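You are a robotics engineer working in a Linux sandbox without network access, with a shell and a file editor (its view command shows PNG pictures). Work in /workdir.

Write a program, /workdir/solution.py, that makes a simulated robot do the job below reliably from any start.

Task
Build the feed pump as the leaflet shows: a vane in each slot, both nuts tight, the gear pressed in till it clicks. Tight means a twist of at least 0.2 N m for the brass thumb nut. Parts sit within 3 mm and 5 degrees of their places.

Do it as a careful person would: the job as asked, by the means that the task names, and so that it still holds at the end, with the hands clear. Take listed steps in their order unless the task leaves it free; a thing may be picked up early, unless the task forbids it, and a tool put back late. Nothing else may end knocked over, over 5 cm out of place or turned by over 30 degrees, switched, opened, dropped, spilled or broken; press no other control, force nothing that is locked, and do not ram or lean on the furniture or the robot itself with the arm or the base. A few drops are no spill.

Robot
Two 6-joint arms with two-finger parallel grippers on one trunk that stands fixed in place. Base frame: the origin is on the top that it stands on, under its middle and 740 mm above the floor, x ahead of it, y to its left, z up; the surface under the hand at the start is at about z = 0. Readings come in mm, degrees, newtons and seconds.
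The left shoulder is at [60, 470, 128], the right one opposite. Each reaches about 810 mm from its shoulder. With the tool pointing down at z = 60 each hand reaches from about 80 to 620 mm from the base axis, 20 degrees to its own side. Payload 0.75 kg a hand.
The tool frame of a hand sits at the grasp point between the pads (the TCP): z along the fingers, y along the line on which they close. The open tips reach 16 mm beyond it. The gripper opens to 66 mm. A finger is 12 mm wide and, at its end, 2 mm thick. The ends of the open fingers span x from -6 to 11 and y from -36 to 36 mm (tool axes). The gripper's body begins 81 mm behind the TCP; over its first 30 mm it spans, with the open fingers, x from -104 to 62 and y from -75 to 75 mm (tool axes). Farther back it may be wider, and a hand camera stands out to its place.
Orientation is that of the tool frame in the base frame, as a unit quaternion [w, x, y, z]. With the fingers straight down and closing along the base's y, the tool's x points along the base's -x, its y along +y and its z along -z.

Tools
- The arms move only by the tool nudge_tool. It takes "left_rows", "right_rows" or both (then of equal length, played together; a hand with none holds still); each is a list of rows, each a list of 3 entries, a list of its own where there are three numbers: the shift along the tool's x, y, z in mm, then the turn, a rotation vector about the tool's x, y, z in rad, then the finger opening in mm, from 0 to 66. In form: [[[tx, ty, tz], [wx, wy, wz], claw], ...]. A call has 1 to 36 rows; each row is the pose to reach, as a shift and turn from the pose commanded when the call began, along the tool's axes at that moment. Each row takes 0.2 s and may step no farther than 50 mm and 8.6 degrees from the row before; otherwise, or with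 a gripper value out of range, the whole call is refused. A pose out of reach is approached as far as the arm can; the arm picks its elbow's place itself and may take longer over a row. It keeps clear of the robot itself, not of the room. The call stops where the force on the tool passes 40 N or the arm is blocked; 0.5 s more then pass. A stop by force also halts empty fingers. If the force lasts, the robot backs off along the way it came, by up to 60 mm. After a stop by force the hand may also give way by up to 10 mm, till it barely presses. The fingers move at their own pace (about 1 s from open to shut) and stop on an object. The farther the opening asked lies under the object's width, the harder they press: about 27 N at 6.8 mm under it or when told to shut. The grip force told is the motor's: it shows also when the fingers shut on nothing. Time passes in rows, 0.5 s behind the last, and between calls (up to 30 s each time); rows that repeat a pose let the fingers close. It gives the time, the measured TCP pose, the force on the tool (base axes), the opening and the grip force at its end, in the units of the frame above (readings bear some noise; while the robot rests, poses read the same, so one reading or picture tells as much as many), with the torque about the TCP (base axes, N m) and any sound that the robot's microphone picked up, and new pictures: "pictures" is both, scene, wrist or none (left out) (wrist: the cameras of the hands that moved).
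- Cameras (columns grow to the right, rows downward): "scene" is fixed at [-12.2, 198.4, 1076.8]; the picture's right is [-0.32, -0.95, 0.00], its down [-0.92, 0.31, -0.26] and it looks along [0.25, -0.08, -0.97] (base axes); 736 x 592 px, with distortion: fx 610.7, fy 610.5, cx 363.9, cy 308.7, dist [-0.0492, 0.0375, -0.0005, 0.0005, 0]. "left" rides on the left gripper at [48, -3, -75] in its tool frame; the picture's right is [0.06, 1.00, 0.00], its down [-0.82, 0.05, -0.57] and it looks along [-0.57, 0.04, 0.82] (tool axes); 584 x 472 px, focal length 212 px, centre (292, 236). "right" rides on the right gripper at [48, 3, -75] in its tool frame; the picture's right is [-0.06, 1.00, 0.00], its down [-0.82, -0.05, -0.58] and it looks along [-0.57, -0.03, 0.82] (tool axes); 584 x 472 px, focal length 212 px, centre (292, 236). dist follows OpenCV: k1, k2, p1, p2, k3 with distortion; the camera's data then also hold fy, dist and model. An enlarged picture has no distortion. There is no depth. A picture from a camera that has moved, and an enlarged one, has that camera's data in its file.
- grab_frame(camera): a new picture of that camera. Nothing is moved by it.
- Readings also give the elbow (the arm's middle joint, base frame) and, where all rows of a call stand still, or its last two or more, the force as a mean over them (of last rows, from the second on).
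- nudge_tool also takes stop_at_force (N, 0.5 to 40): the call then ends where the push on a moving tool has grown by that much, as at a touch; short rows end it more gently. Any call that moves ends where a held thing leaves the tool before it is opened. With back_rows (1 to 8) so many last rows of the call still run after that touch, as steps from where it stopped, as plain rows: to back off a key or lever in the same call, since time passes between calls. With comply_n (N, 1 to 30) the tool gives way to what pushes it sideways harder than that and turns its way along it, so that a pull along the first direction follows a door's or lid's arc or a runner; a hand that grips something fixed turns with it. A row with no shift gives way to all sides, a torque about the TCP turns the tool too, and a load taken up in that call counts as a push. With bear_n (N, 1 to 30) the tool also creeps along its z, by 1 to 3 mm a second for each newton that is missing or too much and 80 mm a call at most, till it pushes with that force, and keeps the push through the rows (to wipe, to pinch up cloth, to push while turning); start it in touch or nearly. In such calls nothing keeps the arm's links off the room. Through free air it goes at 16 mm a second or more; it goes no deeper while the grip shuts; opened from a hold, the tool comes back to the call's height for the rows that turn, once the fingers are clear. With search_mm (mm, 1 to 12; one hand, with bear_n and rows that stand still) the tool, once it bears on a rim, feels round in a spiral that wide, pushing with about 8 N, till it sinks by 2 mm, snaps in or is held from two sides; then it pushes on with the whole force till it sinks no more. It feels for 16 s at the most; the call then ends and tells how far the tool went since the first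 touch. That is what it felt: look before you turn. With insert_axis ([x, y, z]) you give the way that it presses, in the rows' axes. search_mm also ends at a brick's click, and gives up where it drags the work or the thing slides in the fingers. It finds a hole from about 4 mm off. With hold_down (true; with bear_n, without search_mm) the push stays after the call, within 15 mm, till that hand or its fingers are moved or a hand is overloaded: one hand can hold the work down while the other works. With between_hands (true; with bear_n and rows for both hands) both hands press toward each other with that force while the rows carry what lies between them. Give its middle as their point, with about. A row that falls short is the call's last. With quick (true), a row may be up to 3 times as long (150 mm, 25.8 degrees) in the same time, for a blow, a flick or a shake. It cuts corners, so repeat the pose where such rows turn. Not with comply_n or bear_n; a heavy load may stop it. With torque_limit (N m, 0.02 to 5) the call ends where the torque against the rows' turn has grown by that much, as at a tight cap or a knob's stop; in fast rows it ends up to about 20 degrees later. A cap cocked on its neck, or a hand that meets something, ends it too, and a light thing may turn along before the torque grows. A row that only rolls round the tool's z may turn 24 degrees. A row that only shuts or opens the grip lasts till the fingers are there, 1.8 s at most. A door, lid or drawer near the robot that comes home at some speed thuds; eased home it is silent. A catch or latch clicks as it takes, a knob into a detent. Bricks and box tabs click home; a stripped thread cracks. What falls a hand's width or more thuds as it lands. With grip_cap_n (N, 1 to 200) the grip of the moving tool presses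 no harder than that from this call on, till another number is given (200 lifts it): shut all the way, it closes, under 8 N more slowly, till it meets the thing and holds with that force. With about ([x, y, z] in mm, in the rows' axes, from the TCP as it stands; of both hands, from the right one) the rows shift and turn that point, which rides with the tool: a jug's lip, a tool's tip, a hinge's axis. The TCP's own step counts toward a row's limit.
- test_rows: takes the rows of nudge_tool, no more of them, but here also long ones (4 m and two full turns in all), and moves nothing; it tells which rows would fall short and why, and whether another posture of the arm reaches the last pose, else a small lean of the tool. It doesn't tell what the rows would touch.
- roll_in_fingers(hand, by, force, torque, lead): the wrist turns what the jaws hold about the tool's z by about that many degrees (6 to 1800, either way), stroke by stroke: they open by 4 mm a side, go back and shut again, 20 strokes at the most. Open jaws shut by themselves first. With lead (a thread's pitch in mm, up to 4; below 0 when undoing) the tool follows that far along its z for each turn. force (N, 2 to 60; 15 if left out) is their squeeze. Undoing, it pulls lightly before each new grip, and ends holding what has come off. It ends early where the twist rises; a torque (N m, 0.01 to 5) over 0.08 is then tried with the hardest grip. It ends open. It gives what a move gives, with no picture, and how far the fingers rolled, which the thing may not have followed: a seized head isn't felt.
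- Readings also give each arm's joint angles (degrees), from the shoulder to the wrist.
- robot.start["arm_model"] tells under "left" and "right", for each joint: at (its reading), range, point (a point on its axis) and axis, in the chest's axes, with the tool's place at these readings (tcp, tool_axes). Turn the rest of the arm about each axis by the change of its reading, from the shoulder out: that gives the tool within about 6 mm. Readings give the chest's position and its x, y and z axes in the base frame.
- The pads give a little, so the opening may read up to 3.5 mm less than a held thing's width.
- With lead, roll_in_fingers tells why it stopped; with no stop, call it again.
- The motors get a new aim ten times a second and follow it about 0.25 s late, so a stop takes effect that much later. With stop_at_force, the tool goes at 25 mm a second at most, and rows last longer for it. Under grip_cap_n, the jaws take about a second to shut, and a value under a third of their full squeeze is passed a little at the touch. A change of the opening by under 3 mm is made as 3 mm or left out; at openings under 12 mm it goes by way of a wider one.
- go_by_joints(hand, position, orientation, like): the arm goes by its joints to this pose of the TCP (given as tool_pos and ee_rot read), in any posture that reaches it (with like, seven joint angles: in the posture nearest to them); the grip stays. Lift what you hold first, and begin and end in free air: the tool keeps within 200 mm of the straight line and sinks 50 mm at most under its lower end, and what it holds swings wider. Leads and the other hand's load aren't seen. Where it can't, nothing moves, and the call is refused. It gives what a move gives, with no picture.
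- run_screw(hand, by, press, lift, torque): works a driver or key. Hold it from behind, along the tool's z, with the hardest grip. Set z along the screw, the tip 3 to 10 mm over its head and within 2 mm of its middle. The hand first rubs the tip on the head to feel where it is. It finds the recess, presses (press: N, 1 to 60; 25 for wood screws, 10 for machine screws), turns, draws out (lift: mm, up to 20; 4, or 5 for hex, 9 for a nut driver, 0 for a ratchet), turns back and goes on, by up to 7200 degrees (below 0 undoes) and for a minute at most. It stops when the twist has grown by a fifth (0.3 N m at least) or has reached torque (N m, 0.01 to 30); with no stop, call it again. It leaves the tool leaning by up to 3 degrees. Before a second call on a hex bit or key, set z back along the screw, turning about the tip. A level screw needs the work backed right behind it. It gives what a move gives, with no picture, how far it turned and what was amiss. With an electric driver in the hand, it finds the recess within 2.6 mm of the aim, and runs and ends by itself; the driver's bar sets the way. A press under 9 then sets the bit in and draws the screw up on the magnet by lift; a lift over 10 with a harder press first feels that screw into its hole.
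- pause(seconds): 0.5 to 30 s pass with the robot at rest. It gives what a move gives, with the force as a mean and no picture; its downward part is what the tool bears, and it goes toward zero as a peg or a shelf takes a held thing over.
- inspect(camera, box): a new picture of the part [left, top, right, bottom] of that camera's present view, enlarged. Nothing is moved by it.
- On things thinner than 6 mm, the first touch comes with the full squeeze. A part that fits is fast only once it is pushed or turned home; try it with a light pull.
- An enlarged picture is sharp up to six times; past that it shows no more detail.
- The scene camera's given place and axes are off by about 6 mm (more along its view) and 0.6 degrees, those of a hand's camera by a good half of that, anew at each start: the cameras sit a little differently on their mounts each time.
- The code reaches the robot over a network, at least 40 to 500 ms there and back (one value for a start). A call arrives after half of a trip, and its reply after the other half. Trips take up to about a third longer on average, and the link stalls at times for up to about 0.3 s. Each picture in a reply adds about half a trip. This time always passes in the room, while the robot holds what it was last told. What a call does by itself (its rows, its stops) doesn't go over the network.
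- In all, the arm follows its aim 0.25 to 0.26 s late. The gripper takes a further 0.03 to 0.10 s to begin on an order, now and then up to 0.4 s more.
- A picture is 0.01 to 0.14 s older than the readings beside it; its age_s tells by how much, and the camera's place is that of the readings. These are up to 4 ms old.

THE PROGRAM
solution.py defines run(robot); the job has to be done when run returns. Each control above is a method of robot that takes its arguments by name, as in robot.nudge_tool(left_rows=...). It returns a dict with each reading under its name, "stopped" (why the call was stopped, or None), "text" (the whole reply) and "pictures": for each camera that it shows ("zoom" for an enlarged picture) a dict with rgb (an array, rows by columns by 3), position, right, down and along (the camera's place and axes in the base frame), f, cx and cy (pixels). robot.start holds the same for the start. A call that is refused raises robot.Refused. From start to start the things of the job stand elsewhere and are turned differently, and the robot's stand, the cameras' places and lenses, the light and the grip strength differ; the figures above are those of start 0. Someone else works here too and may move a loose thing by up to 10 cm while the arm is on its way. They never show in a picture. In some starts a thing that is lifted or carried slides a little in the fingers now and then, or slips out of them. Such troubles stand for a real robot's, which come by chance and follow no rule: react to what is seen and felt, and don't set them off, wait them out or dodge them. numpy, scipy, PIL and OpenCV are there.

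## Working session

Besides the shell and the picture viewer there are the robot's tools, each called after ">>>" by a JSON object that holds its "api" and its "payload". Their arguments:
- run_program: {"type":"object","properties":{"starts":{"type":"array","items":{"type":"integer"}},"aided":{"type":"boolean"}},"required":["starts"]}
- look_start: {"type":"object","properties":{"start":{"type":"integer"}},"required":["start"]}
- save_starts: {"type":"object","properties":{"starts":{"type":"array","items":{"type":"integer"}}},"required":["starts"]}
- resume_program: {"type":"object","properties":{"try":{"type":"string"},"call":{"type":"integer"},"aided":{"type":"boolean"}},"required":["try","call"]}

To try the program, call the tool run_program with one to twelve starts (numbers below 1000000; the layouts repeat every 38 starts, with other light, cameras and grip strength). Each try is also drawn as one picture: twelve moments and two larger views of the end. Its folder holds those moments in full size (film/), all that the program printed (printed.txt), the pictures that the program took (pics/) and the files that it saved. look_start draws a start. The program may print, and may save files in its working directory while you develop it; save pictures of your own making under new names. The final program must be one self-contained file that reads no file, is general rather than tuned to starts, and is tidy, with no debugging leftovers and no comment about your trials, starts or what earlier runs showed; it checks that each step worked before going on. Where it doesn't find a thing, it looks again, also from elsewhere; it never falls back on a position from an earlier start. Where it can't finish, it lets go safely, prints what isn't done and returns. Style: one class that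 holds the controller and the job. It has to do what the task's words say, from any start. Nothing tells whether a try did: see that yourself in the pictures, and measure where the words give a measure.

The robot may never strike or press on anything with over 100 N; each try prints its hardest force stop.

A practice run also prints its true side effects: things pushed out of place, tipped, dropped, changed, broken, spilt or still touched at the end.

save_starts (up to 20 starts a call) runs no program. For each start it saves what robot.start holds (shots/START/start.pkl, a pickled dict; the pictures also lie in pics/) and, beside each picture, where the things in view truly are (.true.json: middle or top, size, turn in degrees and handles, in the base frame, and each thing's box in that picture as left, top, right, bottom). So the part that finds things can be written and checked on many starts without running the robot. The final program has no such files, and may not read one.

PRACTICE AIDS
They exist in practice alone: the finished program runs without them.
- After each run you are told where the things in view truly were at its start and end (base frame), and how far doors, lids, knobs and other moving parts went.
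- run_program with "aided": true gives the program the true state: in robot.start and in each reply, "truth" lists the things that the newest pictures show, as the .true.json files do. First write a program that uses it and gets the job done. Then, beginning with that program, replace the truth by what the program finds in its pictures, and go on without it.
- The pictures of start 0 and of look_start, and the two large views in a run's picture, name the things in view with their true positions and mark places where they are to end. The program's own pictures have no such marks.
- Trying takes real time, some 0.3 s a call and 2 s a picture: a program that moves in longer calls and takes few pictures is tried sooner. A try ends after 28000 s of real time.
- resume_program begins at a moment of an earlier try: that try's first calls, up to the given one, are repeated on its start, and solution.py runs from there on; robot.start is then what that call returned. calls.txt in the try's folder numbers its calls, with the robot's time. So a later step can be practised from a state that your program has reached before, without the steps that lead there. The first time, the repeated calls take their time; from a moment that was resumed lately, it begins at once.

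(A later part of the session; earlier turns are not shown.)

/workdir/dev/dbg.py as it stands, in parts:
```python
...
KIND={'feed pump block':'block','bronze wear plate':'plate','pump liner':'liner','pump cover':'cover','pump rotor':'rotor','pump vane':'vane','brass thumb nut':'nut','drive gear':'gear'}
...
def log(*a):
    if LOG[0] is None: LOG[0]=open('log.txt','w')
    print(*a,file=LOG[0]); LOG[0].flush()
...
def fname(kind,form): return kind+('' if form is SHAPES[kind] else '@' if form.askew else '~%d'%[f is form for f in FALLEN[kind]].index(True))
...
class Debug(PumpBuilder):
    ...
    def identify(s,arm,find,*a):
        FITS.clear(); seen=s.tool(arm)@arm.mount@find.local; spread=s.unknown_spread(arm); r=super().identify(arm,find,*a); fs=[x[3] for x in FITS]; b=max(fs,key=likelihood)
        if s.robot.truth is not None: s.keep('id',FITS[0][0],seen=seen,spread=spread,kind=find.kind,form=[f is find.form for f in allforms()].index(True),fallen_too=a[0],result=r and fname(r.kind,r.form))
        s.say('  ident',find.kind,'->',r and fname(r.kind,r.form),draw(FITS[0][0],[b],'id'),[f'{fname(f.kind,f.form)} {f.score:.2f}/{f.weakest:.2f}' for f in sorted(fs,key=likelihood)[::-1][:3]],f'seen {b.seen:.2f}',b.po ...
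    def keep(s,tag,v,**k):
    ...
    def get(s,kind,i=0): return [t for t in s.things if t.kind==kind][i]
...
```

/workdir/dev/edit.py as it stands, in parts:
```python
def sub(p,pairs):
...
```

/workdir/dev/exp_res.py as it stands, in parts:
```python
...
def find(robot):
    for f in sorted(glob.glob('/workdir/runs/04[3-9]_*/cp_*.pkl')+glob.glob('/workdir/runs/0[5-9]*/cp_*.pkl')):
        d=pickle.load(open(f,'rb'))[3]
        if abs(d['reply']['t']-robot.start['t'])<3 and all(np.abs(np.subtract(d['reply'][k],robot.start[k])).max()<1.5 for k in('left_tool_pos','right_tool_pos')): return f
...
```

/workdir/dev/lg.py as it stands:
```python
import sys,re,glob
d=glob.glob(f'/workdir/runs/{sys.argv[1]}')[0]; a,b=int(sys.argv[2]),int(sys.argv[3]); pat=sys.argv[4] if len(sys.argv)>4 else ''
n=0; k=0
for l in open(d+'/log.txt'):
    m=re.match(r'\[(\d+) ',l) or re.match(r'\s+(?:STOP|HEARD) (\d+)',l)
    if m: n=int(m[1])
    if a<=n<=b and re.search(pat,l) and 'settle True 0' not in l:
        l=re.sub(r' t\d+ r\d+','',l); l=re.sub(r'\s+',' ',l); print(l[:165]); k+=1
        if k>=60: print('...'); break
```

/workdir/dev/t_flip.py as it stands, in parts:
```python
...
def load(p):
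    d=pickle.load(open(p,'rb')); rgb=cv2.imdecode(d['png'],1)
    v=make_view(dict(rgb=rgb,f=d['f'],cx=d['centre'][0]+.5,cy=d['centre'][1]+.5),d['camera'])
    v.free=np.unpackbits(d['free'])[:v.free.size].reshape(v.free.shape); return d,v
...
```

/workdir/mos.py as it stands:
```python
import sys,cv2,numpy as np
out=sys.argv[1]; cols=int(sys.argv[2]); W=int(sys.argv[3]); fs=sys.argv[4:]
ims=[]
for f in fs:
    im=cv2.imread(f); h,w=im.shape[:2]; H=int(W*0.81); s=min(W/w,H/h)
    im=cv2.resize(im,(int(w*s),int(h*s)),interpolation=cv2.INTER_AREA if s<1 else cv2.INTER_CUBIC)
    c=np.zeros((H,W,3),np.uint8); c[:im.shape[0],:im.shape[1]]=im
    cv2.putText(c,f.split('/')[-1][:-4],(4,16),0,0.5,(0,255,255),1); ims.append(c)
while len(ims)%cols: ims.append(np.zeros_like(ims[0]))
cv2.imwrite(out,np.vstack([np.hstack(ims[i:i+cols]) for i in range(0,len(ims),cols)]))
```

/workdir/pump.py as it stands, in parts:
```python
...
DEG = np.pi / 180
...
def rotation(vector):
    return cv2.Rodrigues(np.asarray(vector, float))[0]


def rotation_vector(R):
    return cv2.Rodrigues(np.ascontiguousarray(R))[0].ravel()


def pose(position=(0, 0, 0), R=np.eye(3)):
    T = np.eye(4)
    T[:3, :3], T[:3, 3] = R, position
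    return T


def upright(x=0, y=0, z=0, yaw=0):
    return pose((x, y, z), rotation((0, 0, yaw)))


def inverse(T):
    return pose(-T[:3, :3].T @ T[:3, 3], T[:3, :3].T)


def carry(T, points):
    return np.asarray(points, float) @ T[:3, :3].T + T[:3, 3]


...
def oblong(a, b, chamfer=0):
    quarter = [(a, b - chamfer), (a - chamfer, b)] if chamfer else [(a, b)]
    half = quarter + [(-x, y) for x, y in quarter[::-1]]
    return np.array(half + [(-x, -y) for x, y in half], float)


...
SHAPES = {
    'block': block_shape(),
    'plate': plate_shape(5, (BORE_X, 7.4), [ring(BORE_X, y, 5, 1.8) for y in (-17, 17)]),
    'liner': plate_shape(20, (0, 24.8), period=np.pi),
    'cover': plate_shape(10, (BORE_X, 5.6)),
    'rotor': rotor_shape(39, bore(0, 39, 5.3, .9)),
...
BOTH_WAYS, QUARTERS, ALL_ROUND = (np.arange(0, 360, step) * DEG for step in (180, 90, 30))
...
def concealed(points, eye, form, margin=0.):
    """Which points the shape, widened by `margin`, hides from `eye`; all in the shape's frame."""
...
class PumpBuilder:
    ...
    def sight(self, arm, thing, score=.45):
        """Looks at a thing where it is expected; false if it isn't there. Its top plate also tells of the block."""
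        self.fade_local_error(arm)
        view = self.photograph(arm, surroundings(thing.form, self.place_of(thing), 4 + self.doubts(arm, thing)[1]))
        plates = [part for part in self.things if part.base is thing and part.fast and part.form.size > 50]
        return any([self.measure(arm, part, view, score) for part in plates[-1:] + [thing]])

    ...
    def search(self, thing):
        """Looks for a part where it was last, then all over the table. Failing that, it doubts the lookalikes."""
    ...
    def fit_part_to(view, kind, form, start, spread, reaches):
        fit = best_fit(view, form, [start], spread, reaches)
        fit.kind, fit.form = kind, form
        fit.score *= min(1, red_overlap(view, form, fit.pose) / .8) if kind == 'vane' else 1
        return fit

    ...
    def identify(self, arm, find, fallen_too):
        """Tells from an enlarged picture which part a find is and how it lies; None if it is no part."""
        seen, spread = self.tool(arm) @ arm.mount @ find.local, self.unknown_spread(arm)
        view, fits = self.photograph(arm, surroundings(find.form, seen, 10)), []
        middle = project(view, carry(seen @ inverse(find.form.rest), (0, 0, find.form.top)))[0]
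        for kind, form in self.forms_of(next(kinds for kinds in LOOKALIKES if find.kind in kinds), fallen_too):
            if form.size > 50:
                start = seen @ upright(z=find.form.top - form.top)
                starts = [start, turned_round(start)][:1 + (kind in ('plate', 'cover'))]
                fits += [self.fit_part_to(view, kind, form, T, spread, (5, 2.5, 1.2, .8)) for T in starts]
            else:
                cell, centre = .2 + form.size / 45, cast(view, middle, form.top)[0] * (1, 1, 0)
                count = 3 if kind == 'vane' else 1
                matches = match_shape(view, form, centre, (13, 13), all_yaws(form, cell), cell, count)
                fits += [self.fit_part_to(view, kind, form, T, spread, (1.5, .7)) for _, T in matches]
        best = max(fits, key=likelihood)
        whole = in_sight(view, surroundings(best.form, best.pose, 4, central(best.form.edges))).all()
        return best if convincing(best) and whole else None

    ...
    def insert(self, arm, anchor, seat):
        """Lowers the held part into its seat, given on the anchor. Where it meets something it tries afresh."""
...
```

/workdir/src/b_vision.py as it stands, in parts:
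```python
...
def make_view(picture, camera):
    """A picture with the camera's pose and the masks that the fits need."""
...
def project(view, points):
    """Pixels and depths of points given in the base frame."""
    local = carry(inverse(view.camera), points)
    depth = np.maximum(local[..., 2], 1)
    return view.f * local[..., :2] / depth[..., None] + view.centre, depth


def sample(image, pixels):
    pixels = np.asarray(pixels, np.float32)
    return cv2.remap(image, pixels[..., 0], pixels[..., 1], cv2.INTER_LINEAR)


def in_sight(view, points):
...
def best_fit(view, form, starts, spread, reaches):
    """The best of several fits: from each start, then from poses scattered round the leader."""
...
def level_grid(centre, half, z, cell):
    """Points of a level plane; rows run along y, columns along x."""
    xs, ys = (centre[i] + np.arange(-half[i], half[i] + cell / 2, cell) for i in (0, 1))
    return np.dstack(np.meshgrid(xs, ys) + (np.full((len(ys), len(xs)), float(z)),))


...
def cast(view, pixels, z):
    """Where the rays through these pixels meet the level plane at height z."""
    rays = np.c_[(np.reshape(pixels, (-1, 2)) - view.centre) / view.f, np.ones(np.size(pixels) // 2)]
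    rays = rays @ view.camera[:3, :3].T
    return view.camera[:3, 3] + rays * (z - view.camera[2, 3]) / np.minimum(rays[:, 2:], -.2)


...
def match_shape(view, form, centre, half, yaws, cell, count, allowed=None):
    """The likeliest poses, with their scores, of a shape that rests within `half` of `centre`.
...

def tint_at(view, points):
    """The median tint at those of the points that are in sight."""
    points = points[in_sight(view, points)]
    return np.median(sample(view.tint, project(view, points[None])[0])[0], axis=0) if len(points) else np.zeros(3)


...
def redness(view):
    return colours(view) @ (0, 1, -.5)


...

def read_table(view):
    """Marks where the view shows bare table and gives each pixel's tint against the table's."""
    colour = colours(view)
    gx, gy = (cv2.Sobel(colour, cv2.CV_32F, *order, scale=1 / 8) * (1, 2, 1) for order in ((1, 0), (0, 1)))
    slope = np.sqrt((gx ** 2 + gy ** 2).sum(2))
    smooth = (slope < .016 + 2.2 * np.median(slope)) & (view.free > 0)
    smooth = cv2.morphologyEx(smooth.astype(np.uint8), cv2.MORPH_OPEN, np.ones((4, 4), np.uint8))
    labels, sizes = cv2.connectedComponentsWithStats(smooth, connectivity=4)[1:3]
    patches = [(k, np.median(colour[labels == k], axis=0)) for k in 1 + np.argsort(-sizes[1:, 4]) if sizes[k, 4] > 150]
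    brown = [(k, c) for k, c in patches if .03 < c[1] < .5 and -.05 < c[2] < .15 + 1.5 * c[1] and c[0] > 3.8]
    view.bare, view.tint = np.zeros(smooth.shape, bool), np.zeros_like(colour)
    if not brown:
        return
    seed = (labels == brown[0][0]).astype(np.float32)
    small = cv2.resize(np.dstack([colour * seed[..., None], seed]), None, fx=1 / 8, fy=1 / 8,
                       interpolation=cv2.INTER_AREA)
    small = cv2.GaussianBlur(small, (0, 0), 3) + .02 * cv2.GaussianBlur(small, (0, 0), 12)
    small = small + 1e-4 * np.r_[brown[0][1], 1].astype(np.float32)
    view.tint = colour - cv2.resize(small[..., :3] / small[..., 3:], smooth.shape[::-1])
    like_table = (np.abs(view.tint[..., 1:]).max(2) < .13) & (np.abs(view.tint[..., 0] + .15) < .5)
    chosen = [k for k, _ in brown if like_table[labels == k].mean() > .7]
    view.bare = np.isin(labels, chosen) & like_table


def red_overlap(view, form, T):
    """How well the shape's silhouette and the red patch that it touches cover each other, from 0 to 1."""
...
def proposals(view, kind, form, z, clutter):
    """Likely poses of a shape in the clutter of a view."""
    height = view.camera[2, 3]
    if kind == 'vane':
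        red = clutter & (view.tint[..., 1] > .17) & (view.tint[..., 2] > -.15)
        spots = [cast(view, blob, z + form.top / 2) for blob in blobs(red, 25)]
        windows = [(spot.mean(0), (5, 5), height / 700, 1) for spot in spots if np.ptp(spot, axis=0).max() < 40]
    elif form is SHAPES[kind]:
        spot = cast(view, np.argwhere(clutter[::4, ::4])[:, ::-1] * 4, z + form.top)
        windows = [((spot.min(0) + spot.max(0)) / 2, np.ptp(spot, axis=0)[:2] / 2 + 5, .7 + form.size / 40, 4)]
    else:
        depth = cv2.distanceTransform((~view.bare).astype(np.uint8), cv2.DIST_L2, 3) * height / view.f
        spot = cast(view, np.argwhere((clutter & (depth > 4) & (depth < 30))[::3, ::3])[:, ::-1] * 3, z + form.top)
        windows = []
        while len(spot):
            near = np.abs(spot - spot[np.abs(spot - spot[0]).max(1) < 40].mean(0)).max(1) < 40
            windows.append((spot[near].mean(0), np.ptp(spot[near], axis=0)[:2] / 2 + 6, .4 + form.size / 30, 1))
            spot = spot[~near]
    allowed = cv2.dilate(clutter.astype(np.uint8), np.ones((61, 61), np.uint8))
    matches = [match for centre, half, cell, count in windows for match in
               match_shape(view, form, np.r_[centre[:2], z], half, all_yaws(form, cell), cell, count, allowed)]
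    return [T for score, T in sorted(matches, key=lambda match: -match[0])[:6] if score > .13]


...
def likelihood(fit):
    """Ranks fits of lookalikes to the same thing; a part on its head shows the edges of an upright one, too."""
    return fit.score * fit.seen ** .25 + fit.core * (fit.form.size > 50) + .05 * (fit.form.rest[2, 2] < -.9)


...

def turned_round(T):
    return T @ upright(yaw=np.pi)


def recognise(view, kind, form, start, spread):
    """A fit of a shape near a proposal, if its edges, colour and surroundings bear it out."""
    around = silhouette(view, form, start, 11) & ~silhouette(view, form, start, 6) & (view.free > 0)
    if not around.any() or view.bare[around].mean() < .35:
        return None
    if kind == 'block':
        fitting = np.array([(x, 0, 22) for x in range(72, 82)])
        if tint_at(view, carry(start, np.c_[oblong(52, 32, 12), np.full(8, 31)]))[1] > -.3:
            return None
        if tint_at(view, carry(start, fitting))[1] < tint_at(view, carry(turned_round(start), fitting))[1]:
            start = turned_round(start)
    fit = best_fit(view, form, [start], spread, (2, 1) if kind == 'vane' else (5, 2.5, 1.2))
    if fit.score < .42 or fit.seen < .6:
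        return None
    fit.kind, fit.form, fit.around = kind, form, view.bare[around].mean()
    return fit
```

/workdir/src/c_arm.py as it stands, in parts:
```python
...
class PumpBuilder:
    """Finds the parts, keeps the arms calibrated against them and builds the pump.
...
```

View /tmp/m.png

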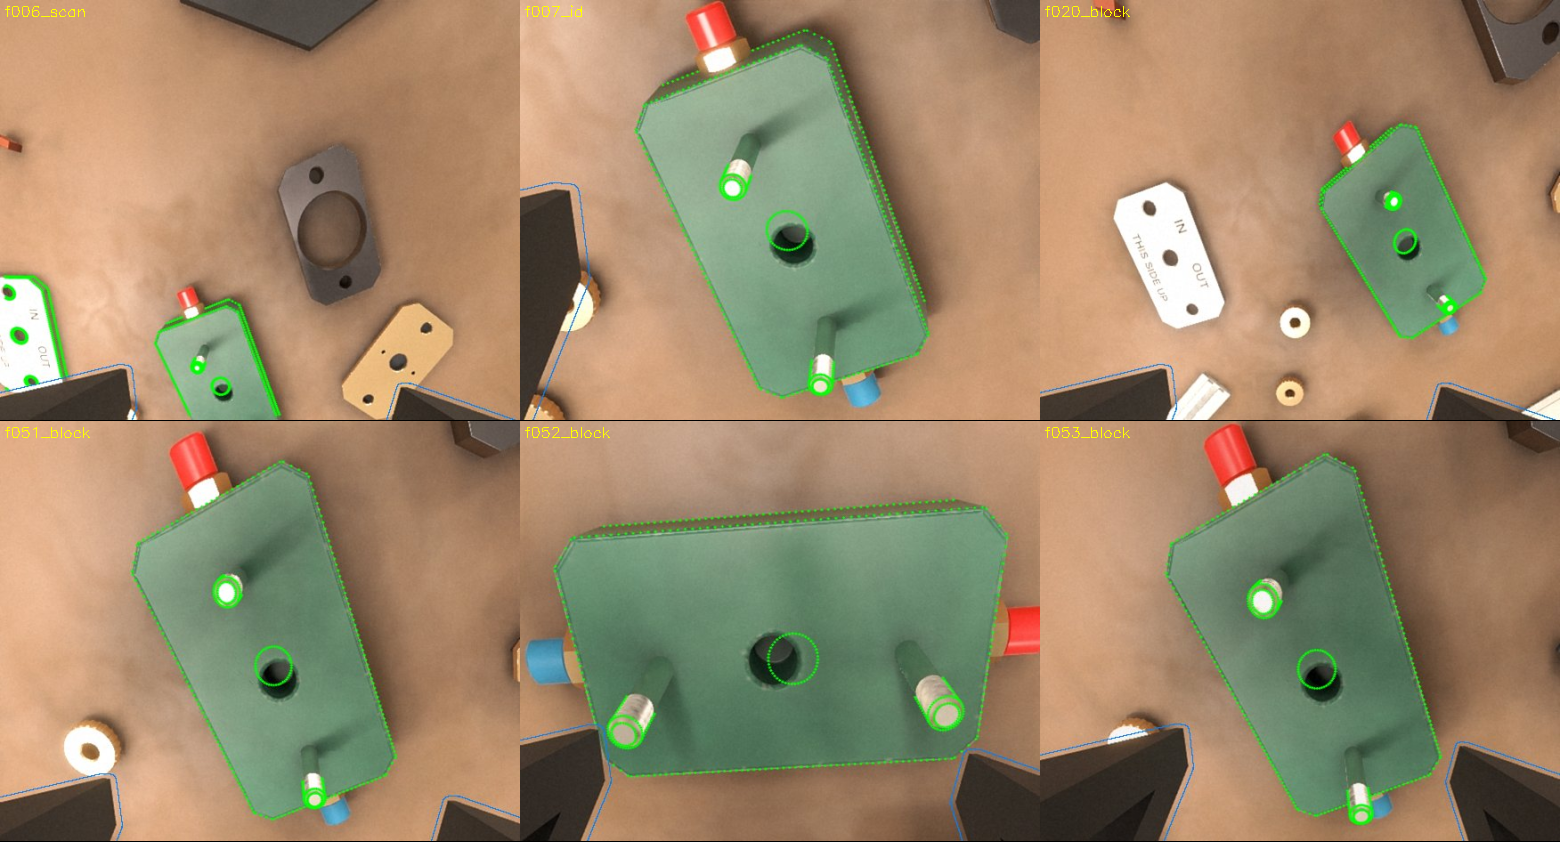

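```bash
cd /workdir && python - <<'E'
import sys; sys.path.insert(0,'dev')
from edit import sub
sub('src/b_vision.py',[
('''def tint_at(view, points):
    """The median tint at those of the points that are in sight."""
    points = points[in_sight(view, points)]
    return np.median(sample(view.tint, project(view, points[None])[0])[0], axis=0) if len(points) else np.zeros(3)
''','''def shade_at(view, image, points):
    """The median of an image of this view at those of the points that are in sight."""
    points = points[in_sight(view, points)]
    return np.median(sample(image, project(view, points[None])[0])) if len(points) else 0
'''),
('''def read_table(view):''','''def red_in_front(view, T):
    """How much redder the fitting at the front of a block with this pose shows than the one at its back."""
    red, eye = redness(view) - view.table_redness, carry(inverse(T), view.camera[:3, 3])
    ends = [level_grid((x, 0), (5, 3), 23.1, 1).reshape(-1, 3) for x in (77, -77)]
    front, back = (shade_at(view, red, carry(T, end[~concealed(end, eye, SHAPES['block'])])) for end in ends)
    return front - back


def read_table(view):'''),
("""    if kind == 'block':
        fitting = np.array([(x, 0, 22) for x in range(72, 82)])
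        if tint_at(view, carry(start, np.c_[oblong(52, 32, 12), np.full(8, 31)]))[1] > -.3:
            return None
        if tint_at(view, carry(start, fitting))[1] < tint_at(view, carry(turned_round(start), fitting))[1]:
            start = turned_round(start)
""","""    rim = carry(start, np.c_[oblong(52, 32, 12), np.full(8, 31)])
    if kind == 'block' and shade_at(view, view.tint[..., 1], rim) > -.3:
        return None
"""),
('''def turned_round(T):
    return T @ upright(yaw=np.pi)


''',''),
])
sub('src/d_survey.py',[
("""        fit.score *= min(1, red_overlap(view, form, fit.pose) / .8) if kind == 'vane' else 1
""","""        if kind == 'vane':
            fit.score *= min(1, red_overlap(view, form, fit.pose) / .8)
        if kind == 'block':
            fit.core += red_in_front(view, fit.pose) / 2
"""),
("""                start = seen @ upright(z=find.form.top - form.top)
                starts = [start, turned_round(start)][:1 + (kind in ('plate', 'cover'))]
""","""                yaws = BOTH_WAYS[BOTH_WAYS < form.period]
                starts = [seen @ upright(z=find.form.top - form.top, yaw=yaw) for yaw in yaws]
"""),
])
sub('dev/dbg.py',[("[f'{fname(f.kind,f.form)} {f.score:.2f}/{f.weakest:.2f}' for f in sorted(fs,key=likelihood)","[f'{fname(f.kind,f.form)} {f.score:.2f}/{f.weakest:.2f}'+(f' c{f.core:.2f}' if f.form.size>50 else '') for f in sorted(fs,key=likelihood)")])
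E
bash dev/build.sh; python dev/names.py pump dbg | grep -v -E "top|unused local"; awk 'length>120' pump.py; grep -n "turned_round\|tint_at" pump.py; ls runs/*/id_*.pkl | wc -l; cat dev/t_ident.py | head -40
```

```text
2824
import glob,re,json,pickle,sys,os
sys.path.insert(0,'/workdir/dev')
from dbg import *
from multiprocessing import Pool
cv2.setNumThreads(1)
def one(d):
    out=[]; L=open(d+'/log.txt').read().split('\n'); lay=int(re.search(r'start(\d+)',d)[1])%38
    tr={KIND[t['name']]:t for f in glob.glob(f'/workdir/shots/{lay}/pics/*.true.json') for t in json.load(open(f))['things'] if KIND.get(t['name']) in('plate','liner','cover')}
    pics=sorted(glob.glob(d+'/pics/*_zoom.png'))[:70]; small=np.array([cv2.resize(cv2.imread(p),(40,32),interpolation=cv2.INTER_AREA) for p in pics],float)
    for l in L:
        if 'PLAN' in l: break
        m=re.search(r'ident (plate|liner|cover) -> (plate|liner|cover) #(\d+) .*seen (\S+) \[(.*)\]',l)
        if not m: continue
        p=np.array(m[5].split(),float); k,t=min(tr.items(),key=lambda kt:np.linalg.norm(p[:2]-kt[1]['centre'][:2]))
        if np.linalg.norm(p[:2]-t['centre'][:2])>40: continue
        o=cv2.resize(cv2.imread(glob.glob(f'{d}/f{int(m[3]):03d}_*')[0]),(40,32),interpolation=cv2.INTER_AREA)
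        e=np.abs(small-o).mean((1,2,3)); i=e.argmin()
        if e[i]>6: continue
        j=json.load(open(pics[i][:-3]+'json')); cam=pose(j['position'],np.array([j['right'],j['down'],j['along']]).T); cam[:3,:3]=rotation(rotation_vector(cam[:3,:3]))
        view=make_view(dict(j,rgb=cv2.imread(pics[i])[...,::-1]),cam); form=SHAPES[k]; z=12*(k=='plate')
        c=cast(view,np.array([292,236]),z+form.top)[0]; c[2]=z; spread=np.diag(np.r_[8,8,8,3*DEG,3*DEG,8*DEG]**2)
        ms=match_shape(view,form,c,(30,30),t['yaw']*DEG+np.arange(-4,5)*3*DEG,1.5,2)
        seen=pump.best_fit(view,form,[T for _,T in ms],spread,(5,2.5,1.2)).pose; fits=[]
        for kind in ('plate','liner','cover'):
            f=SHAPES[kind]; start=seen@upright(z=form.top-f.top)
            for r,T in enumerate([start,turned_round(start)][:1+(kind!='liner')]):
                x=pump.best_fit(view,f,[T],spread,(5,2.5,1.2,.8)); fits.append((kind,r,x.score,x.seen,x.core.mean() if len(x.core) else 0))
        out.append((os.path.basename(d),m[3],k,fits)); FITS.clear()
    return out
if __name__=='__main__':
    ds=[d for d in sorted(glob.glob('/workdir/runs/03[2-9]*')+glob.glob('/workdir/runs/02[6-9]*')) if os.path.exists(d+'/log.txt')]
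    R=sum(Pool(2).map(one,ds),[]); pickle.dump(R,open('/tmp/ident.pkl','wb')); print(len(R))
```

```bash
cd /workdir && cat > dev/t_block.py <<'E'
import glob,re,json,pickle,sys,os
sys.path.insert(0,'/workdir/dev')
from dbg import *
from multiprocessing import Pool
cv2.setNumThreads(1)
def one(d):
    out=[]; L=open(d+'/log.txt').read().split('\n'); lay=int(re.search(r'start(\d+)',d)[1])%38
    tr={KIND[t['name']]:t for f in glob.glob(f'/workdir/shots/{lay}/pics/*.true.json') for t in json.load(open(f))['things'] if KIND.get(t['name']) in('block','plate','cover')}
    pics=sorted(glob.glob(d+'/pics/*_zoom.png'))[:70]
    if not pics: return out
    small=np.array([cv2.resize(cv2.imread(p),(40,32),interpolation=cv2.INTER_AREA) for p in pics],float)
    for l in L:
        if 'PLAN' in l: break
        m=re.search(r'ident (\w+) -> (block|plate|cover) #(\d+) .*seen (\S+) \[(.*)\]',l)
        if not m or m[2] not in tr: continue
        k=m[2]; t=tr[k]; p=np.array(m[5].split(),float)
        if np.linalg.norm(p[:2]-t['centre'][:2])>40: continue
        o=cv2.resize(cv2.imread(glob.glob(f'{d}/f{int(m[3]):03d}_*')[0]),(40,32),interpolation=cv2.INTER_AREA)
        e=np.abs(small-o).mean((1,2,3)); i=e.argmin()
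        if e[i]>6: continue
        j=json.load(open(pics[i][:-3]+'json')); cam=pose(j['position'],np.array([j['right'],j['down'],j['along']]).T); cam[:3,:3]=rotation(rotation_vector(cam[:3,:3]))
        view=make_view(dict(j,rgb=cv2.imread(pics[i])[...,::-1]),cam); form=SHAPES[k]; z=12*(k=='plate'); view.table_redness=.11
        c=cast(view,np.array([292,236]),z+form.top)[0]; c[2]=z; spread=np.diag(np.r_[8,8,8,3*DEG,3*DEG,8*DEG]**2)
        ms=match_shape(view,form,c,(30,30),t['yaw']*DEG+np.arange(-4,5)*3*DEG,1.5,2)
        seen=pump.best_fit(view,form,[T for _,T in ms],spread,(5,2.5,1.2)).pose
        a,b=[PumpBuilder.fit_part_to(view,k,form,seen@upright(yaw=y),spread,(5,2.5,1.2,.8)) for y in BOTH_WAYS]
        out.append((os.path.basename(d),m[3],k,likelihood(a)-likelihood(b),red_in_front(view,a.pose) if k=='block' else 0,a.score)); FITS.clear()
    return out
if __name__=='__main__':
    print(BOTH_WAYS[BOTH_WAYS<np.pi],BOTH_WAYS[BOTH_WAYS<2*np.pi])
    ds=[d for d in sorted(glob.glob('/workdir/runs/04[0-9]*')+glob.glob('/workdir/runs/05[3-4]*')) if os.path.exists(d+'/log.txt')]
    R=sum(Pool(2).map(one,ds),[])
    for k in ('block','plate','cover'):
        r=sorted([x for x in R if x[2]==k],key=lambda x:x[3]); print(k,len(r),np.percentile([x[3] for x in r],[0,5,50,100]),np.percentile([x[4] for x in r],[0,5,50,100])); print('  ',[(x[0],x[1],round(x[3],2),round(x[5],2)) for x in r[:3]])
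E
timeout 560 python dev/t_block.py 2>&1 | tail -8 | sed 's/np.float64//g'
```

```text
[0.] [0.   3.14]
block 75 [0.96 1.29 1.96 2.47] [0.6  0.75 1.33 1.8 ]
   [('053_start227', '14', (0.96), (0.29)), ('047_start211', '2', (1.13), (0.43)), ('054_start232', '7', (1.22), (0.4))]
plate 75 [0.22 0.48 0.61 0.89] [0. 0. 0. 0.]
   [('054_start220', '20', (0.22), (0.5)), ('053_start220', '20', (0.23), (0.5)), ('043_start182', '19', (0.25), (0.51))]
cover 77 [0.2 0.5 0.7 1.1] [0. 0. 0. 0.]
   [('047_start213', '10', (0.2), (0.48)), ('053_start221', '11', (0.39), (0.64)), ('053_start230', '8', (0.47), (0.68))]
```

```bash
cd /workdir && grep -n -E "PLAN cover|TROUBLE|DIP cover|seated (cover|vane)|held cover" runs/054_start231/log.txt | cut -c1-170 | head -50
```

```text
166:[199 t332 r242] seated vane True
188:[224 t374 r274] seated vane True
227:[276 t476 r340] seated vane True
266:[328 t568 r399] seated vane True
269:[328 t568 r399] PLAN cover left cost 1.4 pick 0.0 lean 0 open 66 from [166. 350.  -0.] direct 0.0s
276:[343 t593 r412] held cover True #147 score 0.76 ref change [ 0.09 -0.    0.21  0.41  0.04  0.13] w 55.7
279:[348 t607 r425] held cover False #150 score 0.20/0.22/0.21/0.19/0.19/0.16  change [0. 0. 0. 0. 0. 0.] w 55.7
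286:[362 t628 r463] DIP cover False [-0.26  5.64 -4.03] r 368 l out 0.85
287:[365 t632 r467] held cover False #155 score 0.25/0.30/0.29/0.35/0.33/0.32  change [0. 0. 0. 0. 0. 0.] w 55.7
294:[376 t648 r494] DIP cover False [ 1.87 -1.46  0.37] r 373 l out 0.85
295:[379 t652 r498] held cover True #160 score 0.71/0.75/0.75/0.51/0.33/0.26  change [-0.93 -0.05  0.65  0.51 -0.5  -0.46] w 55.7
302:[385 t660 r508] DIP cover False [ 0.32 -0.32 -0.12] r 373 l out 0.85
303:[388 t664 r511] held cover True #165 score 0.70/0.76/0.76/0.75/0.27/0.27  change [ 0.05 -0.01 -0.05 -0.    0.73 -0.01] w 55.7
310:[399 t680 r525] DIP cover False [ 0.56 -0.5   0.15] r 371 l out 0.85
311:[402 t684 r529] held cover True #170 score 0.73/0.74/0.74/0.37/0.34/0.26  change [-0.01 -0.01 -0.04  0.07 -0.23  0.01] w 55.7
318:[410 t696 r540] DIP cover False [-0.14 -0.    0.12] r 371 l out 0.85
319:[413 t699 r544] held cover True #175 score 0.71/0.75/0.75/0.44/0.26/0.26  change [-0.    0.   -0.02  0.    0.02 -0.  ] w 55.7
326:[421 t712 r556] DIP cover False [-0.04 -0.96  0.13] r 375 l out 0.92
327:[424 t716 r560] held cover True #180 score 0.75/0.75/0.75/0.75/0.27/0.26  change [ 0.02  0.02 -0.   -0.02  0.44 -0.05] w 55.7
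334:[431 t725 r571] DIP cover False [ 0.66 -0.38  0.99] r 373 l out 0.92
335:[432 t727 r573] TROUBLE RuntimeError('the cover does not go in')
337:[437 t739 r581] held cover True #185 score 0.71/0.71/0.71/0.44/0.30/0.25  change [ 0.07 -0.17 -0.26  0.4  -0.01  0.01] w 55.7
345:[454 t767 r599] PLAN cover left cost 3.1 pick 0.8 lean -10 open 66 from [ 56. 206.  -0.] direct 0.1s
352:[464 t783 r609] held cover True #190 score 0.76 ref change [ 0.1  -0.09 -0.02  0.44 -0.04 -0.1 ] w 55.7
355:[470 t799 r621] held cover True #193 score 0.72/0.72/0.72/0.72/0.25/0.25  change [-0.02  0.12  0.24 -0.23 -0.29  0.03] w 55.7
362:[477 t809 r632] DIP cover False [ 0.44 -0.45 -0.33] r 372 l out 0.92
363:[480 t812 r636] held cover True #198 score 0.71/0.71/0.71/0.71/0.31/0.24  change [-0.04  0.01  0.01 -0.   -0.23 -0.02] w 55.7
370:[487 t823 r648] DIP cover False [ 0.52 -0.52 -0.07] r 372 l out 0.92
371:[490 t826 r652] held cover True #203 score 0.71/0.71/0.71/0.71/0.30/0.24  change [-0.   -0.   -0.01  0.01 -0.04  0.01] w 55.7
378:[495 t833 r662] DIP cover False [ 0.69 -0.34 -0.15] r 374 l out 0.93
379:[498 t837 r666] held cover True #208 score 0.71/0.71/0.71/0.71/0.33/0.26  change [ 0.04 -0.   -0.02 -0.02  0.33  0.  ] w 55.7
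386:[505 t847 r676] DIP cover False [-0.18 -0.23  0.16] r 371 l out 0.93
387:[508 t850 r679] held cover True #213 score 0.72/0.72/0.72/0.72/0.31/0.25  change [-0.01 -0.01 -0.02  0.02  0.06  0.  ] w 55.7
394:[517 t864 r692] DIP cover False [ 0.45 -0.44  0.03] r 372 l out 0.92
395:[520 t868 r695] held cover True #218 score 0.72/0.72/0.72/0.72/0.30/0.25  change [ 0.    0.01  0.01 -0.04 -0.12 -0.01] w 55.7
402:[530 t883 r711] DIP cover False [ 0.59 -0.26 -0.37] r 374 l out 0.93
403:[533 t886 r715] held cover True #223 score 0.72/0.72/0.72/0.72/0.31/0.26  change [-0.01 -0.    0.    0.04 -0.1   0.01] w 55.7
410:[539 t895 r726] DIP cover False [ 0.8  -1.09  0.19] r 371 l out 0.93
411:[540 t897 r728] TROUBLE RuntimeError('the cover does not go in')
413:[545 t909 r737] held cover True #228 score 0.77/0.77/0.77/0.77/0.43/0.21  change [ 0.02 -0.14 -0.16  0.25  0.3   0.03] w 55.7
421:[561 t935 r753] PLAN cover left cost 3.3 pick 0.8 lean 10 open 66 from [ 55. 206.  -0.] direct 0.1s
428:[572 t953 r762] held cover True #233 score 0.72 ref change [ 0.2  -0.08  0.21  0.28  0.12  0.04] w 55.7
431:[578 t968 r773] held cover True #236 score 0.73/0.73/0.73/0.73/0.24/0.23  change [-0.08  0.06  0.05 -0.02  0.01 -0.07] w 55.7
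438:[583 t975 r779] DIP cover True [-0.6   0.15 -6.04] r 386 l out 0.92
443:[591 t985 r791] seated cover True
```

```bash
cd /workdir && python dev/lg.py 054_start231 343 390 | cut -c1-165 | head -34; python mos.py /tmp/m.png 3 520 runs/054_start231/f147_* runs/054_start231/f150_* runs/054_start231/f155_* runs/054_start231/f160_* runs/054_start231/f163_* runs/054_start231/f196_*
```

```text
[343] held cover True #147 score 0.76 ref change [ 0.09 -0. 0.21 0.41 0.04 0.13] w 55.7 
[346] sight l liner True #148 score 0.71 seen 0.80 inn [-0.94 0.07 -0.09 0.2 0.75 0.32] at [ 0.3 0.2 37. -0.1] 
[346] sight l block True #149 score 0.65 seen 0.44 inn [ 0.48 -0.35 -0.82 -0.14 0.1 0.1 ] at [252.2 146.8 -0. -90.3] 
[348] held cover False #150 score 0.20/0.22/0.21/0.19/0.19/0.16 change [0. 0. 0. 0. 0. 0.] w 55.7 
[349] sight l liner False #151 score 0.18 seen 0.10 inn None at [ 0.3 0.1 37. -0.1] 
[349] sight l block False #152 score 0.09 seen 0.19 inn None at [252.2 146.8 -0. -90.3] 
[352] sight l liner False #153 score 0.15 seen 0.10 inn None at [ 0.3 0.1 37. -0.1] 
[352] sight l block False #154 score 0.13 seen 0.19 inn None at [252.2 146.8 -0. -90.3] 
[358] settle False 6 [ 8.71 -0.6 -2.28] -> [ 5.87 -0.26 0.45 -0.28 -0.84 1.14] 
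[362] lower False 4 9.6 -> [ 5.5 -0.3 -2. ] [-2.1, 2.3, 4.1] swing 
[362] DIP cover False [-0.26 5.64 -4.03] r 368 l out 0.85 
[365] held cover False #155 score 0.25/0.30/0.29/0.35/0.33/0.32 change [0. 0. 0. 0. 0. 0.] w 55.7 
[366] sight l liner False #156 score 0.00 seen 0.03 inn None at [ 0.3 0.1 37. -0.1] 
[366] sight l block False #157 score 0.19 seen 0.18 inn None at [252.2 146.8 -0. -90.3] 
[368] sight l liner False #158 score 0.00 seen 0.00 inn None at [ 0.3 0.1 37. -0.1] 
[368] sight l block False #159 score 0.28 seen 0.23 inn None at [252.2 146.8 -0. -90.3] 
[374] settle False 6 [-0.94 0.92 -3.75] -> [-1.14 0.99 -0.46 0.38 0.53 -0.03] 
[376] lower False 2 10.4 -> [-1.4 1.9 -6.4] [-1.9, 2.3, 5.7] swing 
[376] DIP cover False [ 1.87 -1.46 0.37] r 373 l out 0.85 
[379] held cover True #160 score 0.71/0.75/0.75/0.51/0.33/0.26 change [-0.93 -0.05 0.65 0.51 -0.5 -0.46] w 55.7 
[380] sight l liner False #161 score 0.08 seen 0.03 inn None at [ 0.3 0.1 37. -0.1] 
[380] sight l block False #162 score 0.30 seen 0.13 inn None at [252.2 146.8 -0. -90.3] 
[382] sight l liner False #163 score 0.00 seen 0.00 inn None at [ 0.3 0.1 37. -0.1] 
[382] sight l block False #164 score 0.48 seen 0.13 inn [ 3. -2.79 0.16 -0.16 -0.3 9.26] at [252.2 146.8 -0. -90.3] 
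[383] settle True 1 [-0.11 1.25 -1.82] -> [-0.26 0.12 -1.99 -0.35 -0.27 -0.01] 
[385] lower False 2 12.0 -> [-0.3 0.4 -5.9] [-0.4, 1.6, 6.9] swing 
[385] DIP cover False [ 0.32 -0.32 -0.12] r 373 l out 0.85 
[388] held cover True #165 score 0.70/0.76/0.76/0.75/0.27/0.27 change [ 0.05 -0.01 -0.05 -0. 0.73 -0.01] w 55.7 
[389] sight l liner False #166 score 0.00 seen 0.00 inn None at [ 0.3 0.1 37. -0.1] 
[389] sight l block False #167 score 0.59 seen 0.12 inn None at [252.2 146.8 -0. -90.3] 
```

View /tmp/m.png

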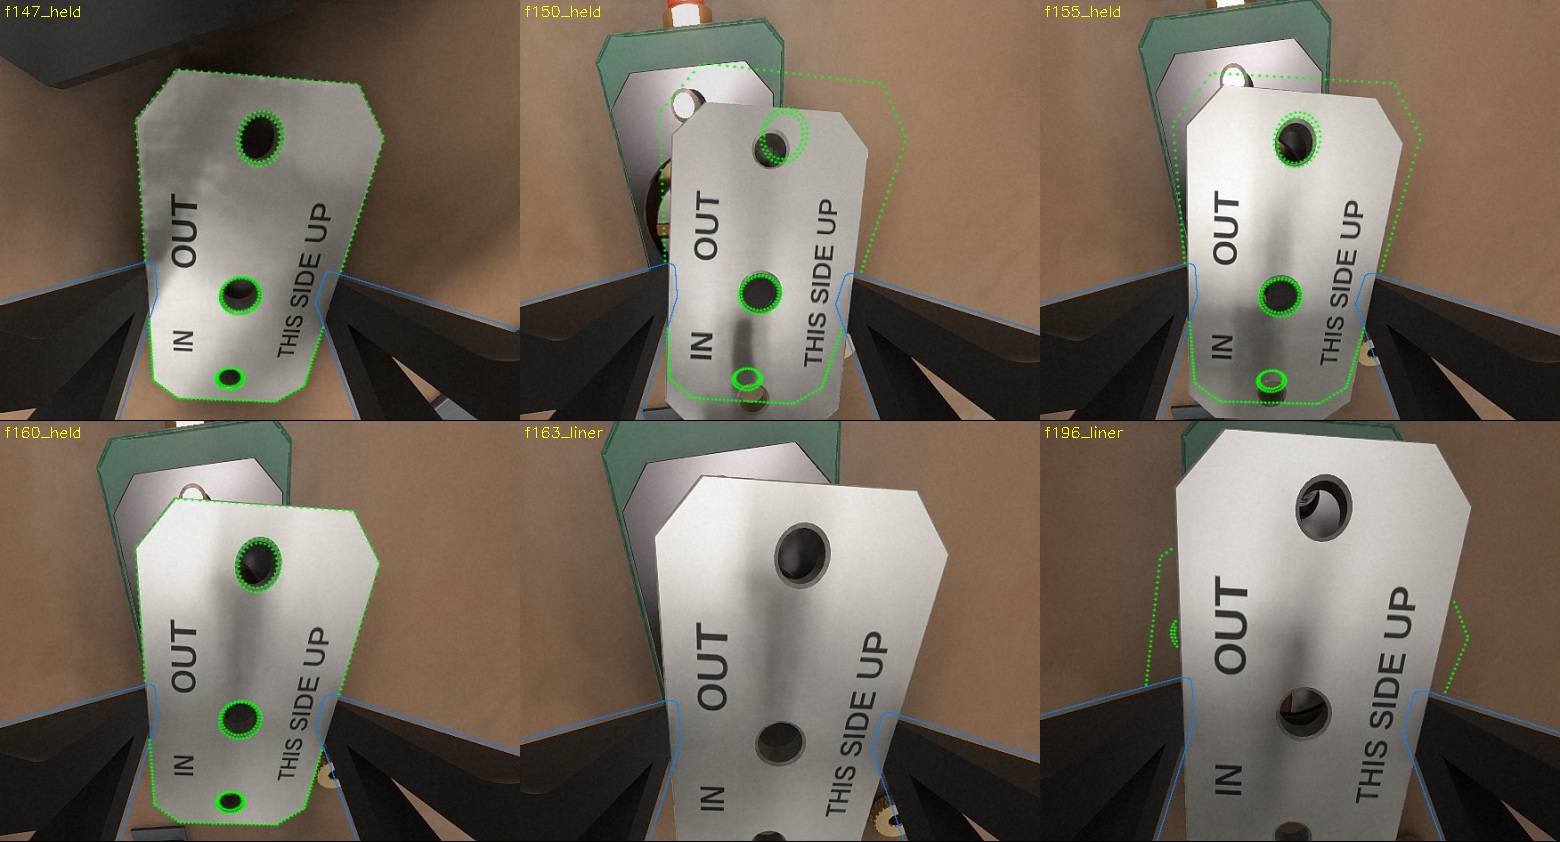

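```bash
cd /workdir && python dev/lg.py 054_start231 466 472 "sight" | cut -c1-165 | head -6;  python dev/lg.py 054_start231 546 584 "sight l (block|liner)" | cut -c1-165 | head -8; echo; grep -h "held .* False" runs/04[2-9]*/log.txt runs/05[0-4]*/log.txt | awk '{print $5}' | sort | uniq -c;  grep -h "held .* True" runs/04[2-9]*/log.txt runs/05[0-4]*/log.txt | awk '{print $5}' | sort | uniq -c; grep -c "held .* False" runs/04[2-9]*/log.txt runs/05[0-4]*/log.txt | grep -v ":0" | sed 's/runs.//;s/.log.txt//' | xargs
```

```text
[468] sight l liner True #191 score 0.47 seen 0.31 inn [ 5.48 -1.68 -0.68 0.2 -0.29 0.5 ] at [ 0.3 0.2 37.1 -0.1] 
[468] sight l block False #192 score 0.30 seen 0.34 inn None at [258.4 145.1 -0. -80.4] 
[471] sight l liner False #194 score 0.00 seen 0.00 inn None at [ 0.3 0.2 37.1 -0.1] 
[471] sight l block False #195 score 0.21 seen 0.10 inn None at [258.4 145.1 -0. -80.4] 
[576] sight l liner True #234 score 0.72 seen 0.71 inn [ 4.52 -9.24 0.4 0.12 -0.43 -0.38] at [ 0.3 0.2 37.1 -0.1] 
[576] sight l block True #235 score 0.62 seen 0.47 inn [ 0.53 0.1 0.56 0.56 0.32 -0.58] at [263.1 138.9 -0. -81.2] 
[579] sight l liner True #237 score 0.87 seen 0.14 inn [ 0.36 -2.03 0.12 -1.19 0.55 0.35] at [ 0.2 0.2 37.1 -0.1] 
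[579] sight l block True #238 score 0.71 seen 0.15 inn [0.31 0.38 0.44 0.82 0.35 0.08] at [263.4 137.8 -0. -80.7] 
[581] sight l liner False #239 score 0.92 seen 0.11 inn None at [ 0.2 0.1 37.1 -0.1] 
[581] sight l block True #240 score 0.77 seen 0.17 inn [ 0.12 -0.09 0.15 0.14 0.11 -0.04] at [263.4 137.6 -0. -80.7] 

      2 cover
      2 gear
     11 nut
      7 rotor
      1 vane
    140 cover
    215 gear
    122 liner
    522 nut
    118 plate
    240 rotor
    581 vane
042_start159:1 043_start199:2 047_start207:1 047_start211:1 047_start213:1 047_start217:1 048_start208:1 048_start214:5 049_start164:1 054_start231:2 054_start232:6 054_start241:1
```

```bash
cd /workdir && F=$(grep -H "held .* False" runs/04[2-9]*/log.txt runs/05[0-4]*/log.txt | grep -v start231 | python -c "
import sys,re,glob
seen={}
for l in sys.stdin:
    d=l.split('/log.txt')[0]; n=int(re.search(r'#(\d+)',l)[1]); seen[d]=seen.get(d,0)+1
    if seen[d]<3: print(glob.glob(f'{d}/f{n:03d}_*')[0]); print(d[5:],l.split(':',1)[1][:110].strip(),file=sys.stderr)
"); python mos.py /tmp/m.png 5 310 $F
```

```text
042_start159 [328 t601 r467] held vane False #153 score 0.85/0.85/0.88/0.89/0.80/0.79  change [0. 0. 0. 0. 0. 0.] w 4.0
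043_start199 [591 t914 r910] held nut False #197 score 0.21 ref change [0. 0. 0. 0. 0. 0.] w 24.8
043_start199 [596 t923 r919] held nut False #200 score 0.33/0.35/0.35/0.27/0.31/0.31  change [0. 0. 0. 0. 0. 0.] w 24.8
047_start207 [534 t1006 r1081] held nut False #287 score 0.25 ref change [0. 0. 0. 0. 0. 0.] w 24.6
047_start211 [247 t449 r446] held nut False #122 score 0.35 ref change [0. 0. 0. 0. 0. 0.] w 24.4
047_start213 [714 t1527 r1477] held gear False #352 score 0.44 ref change [0. 0. 0. 0. 0. 0.] w 33.6
047_start217 [657 t1198 r1245] held gear False #315 score 0.54 ref change [0. 0. 0. 0. 0. 0.] w 33.8
048_start208 [472 t935 r550] held nut False #192 score 0.22 ref change [0. 0. 0. 0. 0. 0.] w 14.7
048_start214 [479 t802 r542] held nut False #224 score 0.43 ref change [0. 0. 0. 0. 0. 0.] w 24.4
048_start214 [699 t1189 r824] held nut False #308 score 0.51 ref change [0. 0. 0. 0. 0. 0.] w 24.4
049_start164 [1412 t2705 r2721] held nut False #777 score 0.18 ref change [0. 0. 0. 0. 0. 0.] w 24.8
054_start232 [320 t551 r435] held rotor False #137 score 0.22/0.25/0.25/0.19/0.14/0.18  change [0. 0. 0. 0. 0. 0.] w 41.3
054_start232 [334 t569 r452] held rotor False #142 score 0.17/0.19/0.20/0.21/0.19/0.17  change [0. 0. 0. 0. 0. 0.] w 41.3
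054_start241 [265 t524 r361] held rotor False #114 score 0.18/0.18/0.19/0.22/0.16/0.18  change [0. 0. 0. 0. 0. 0.] w 41.5
```

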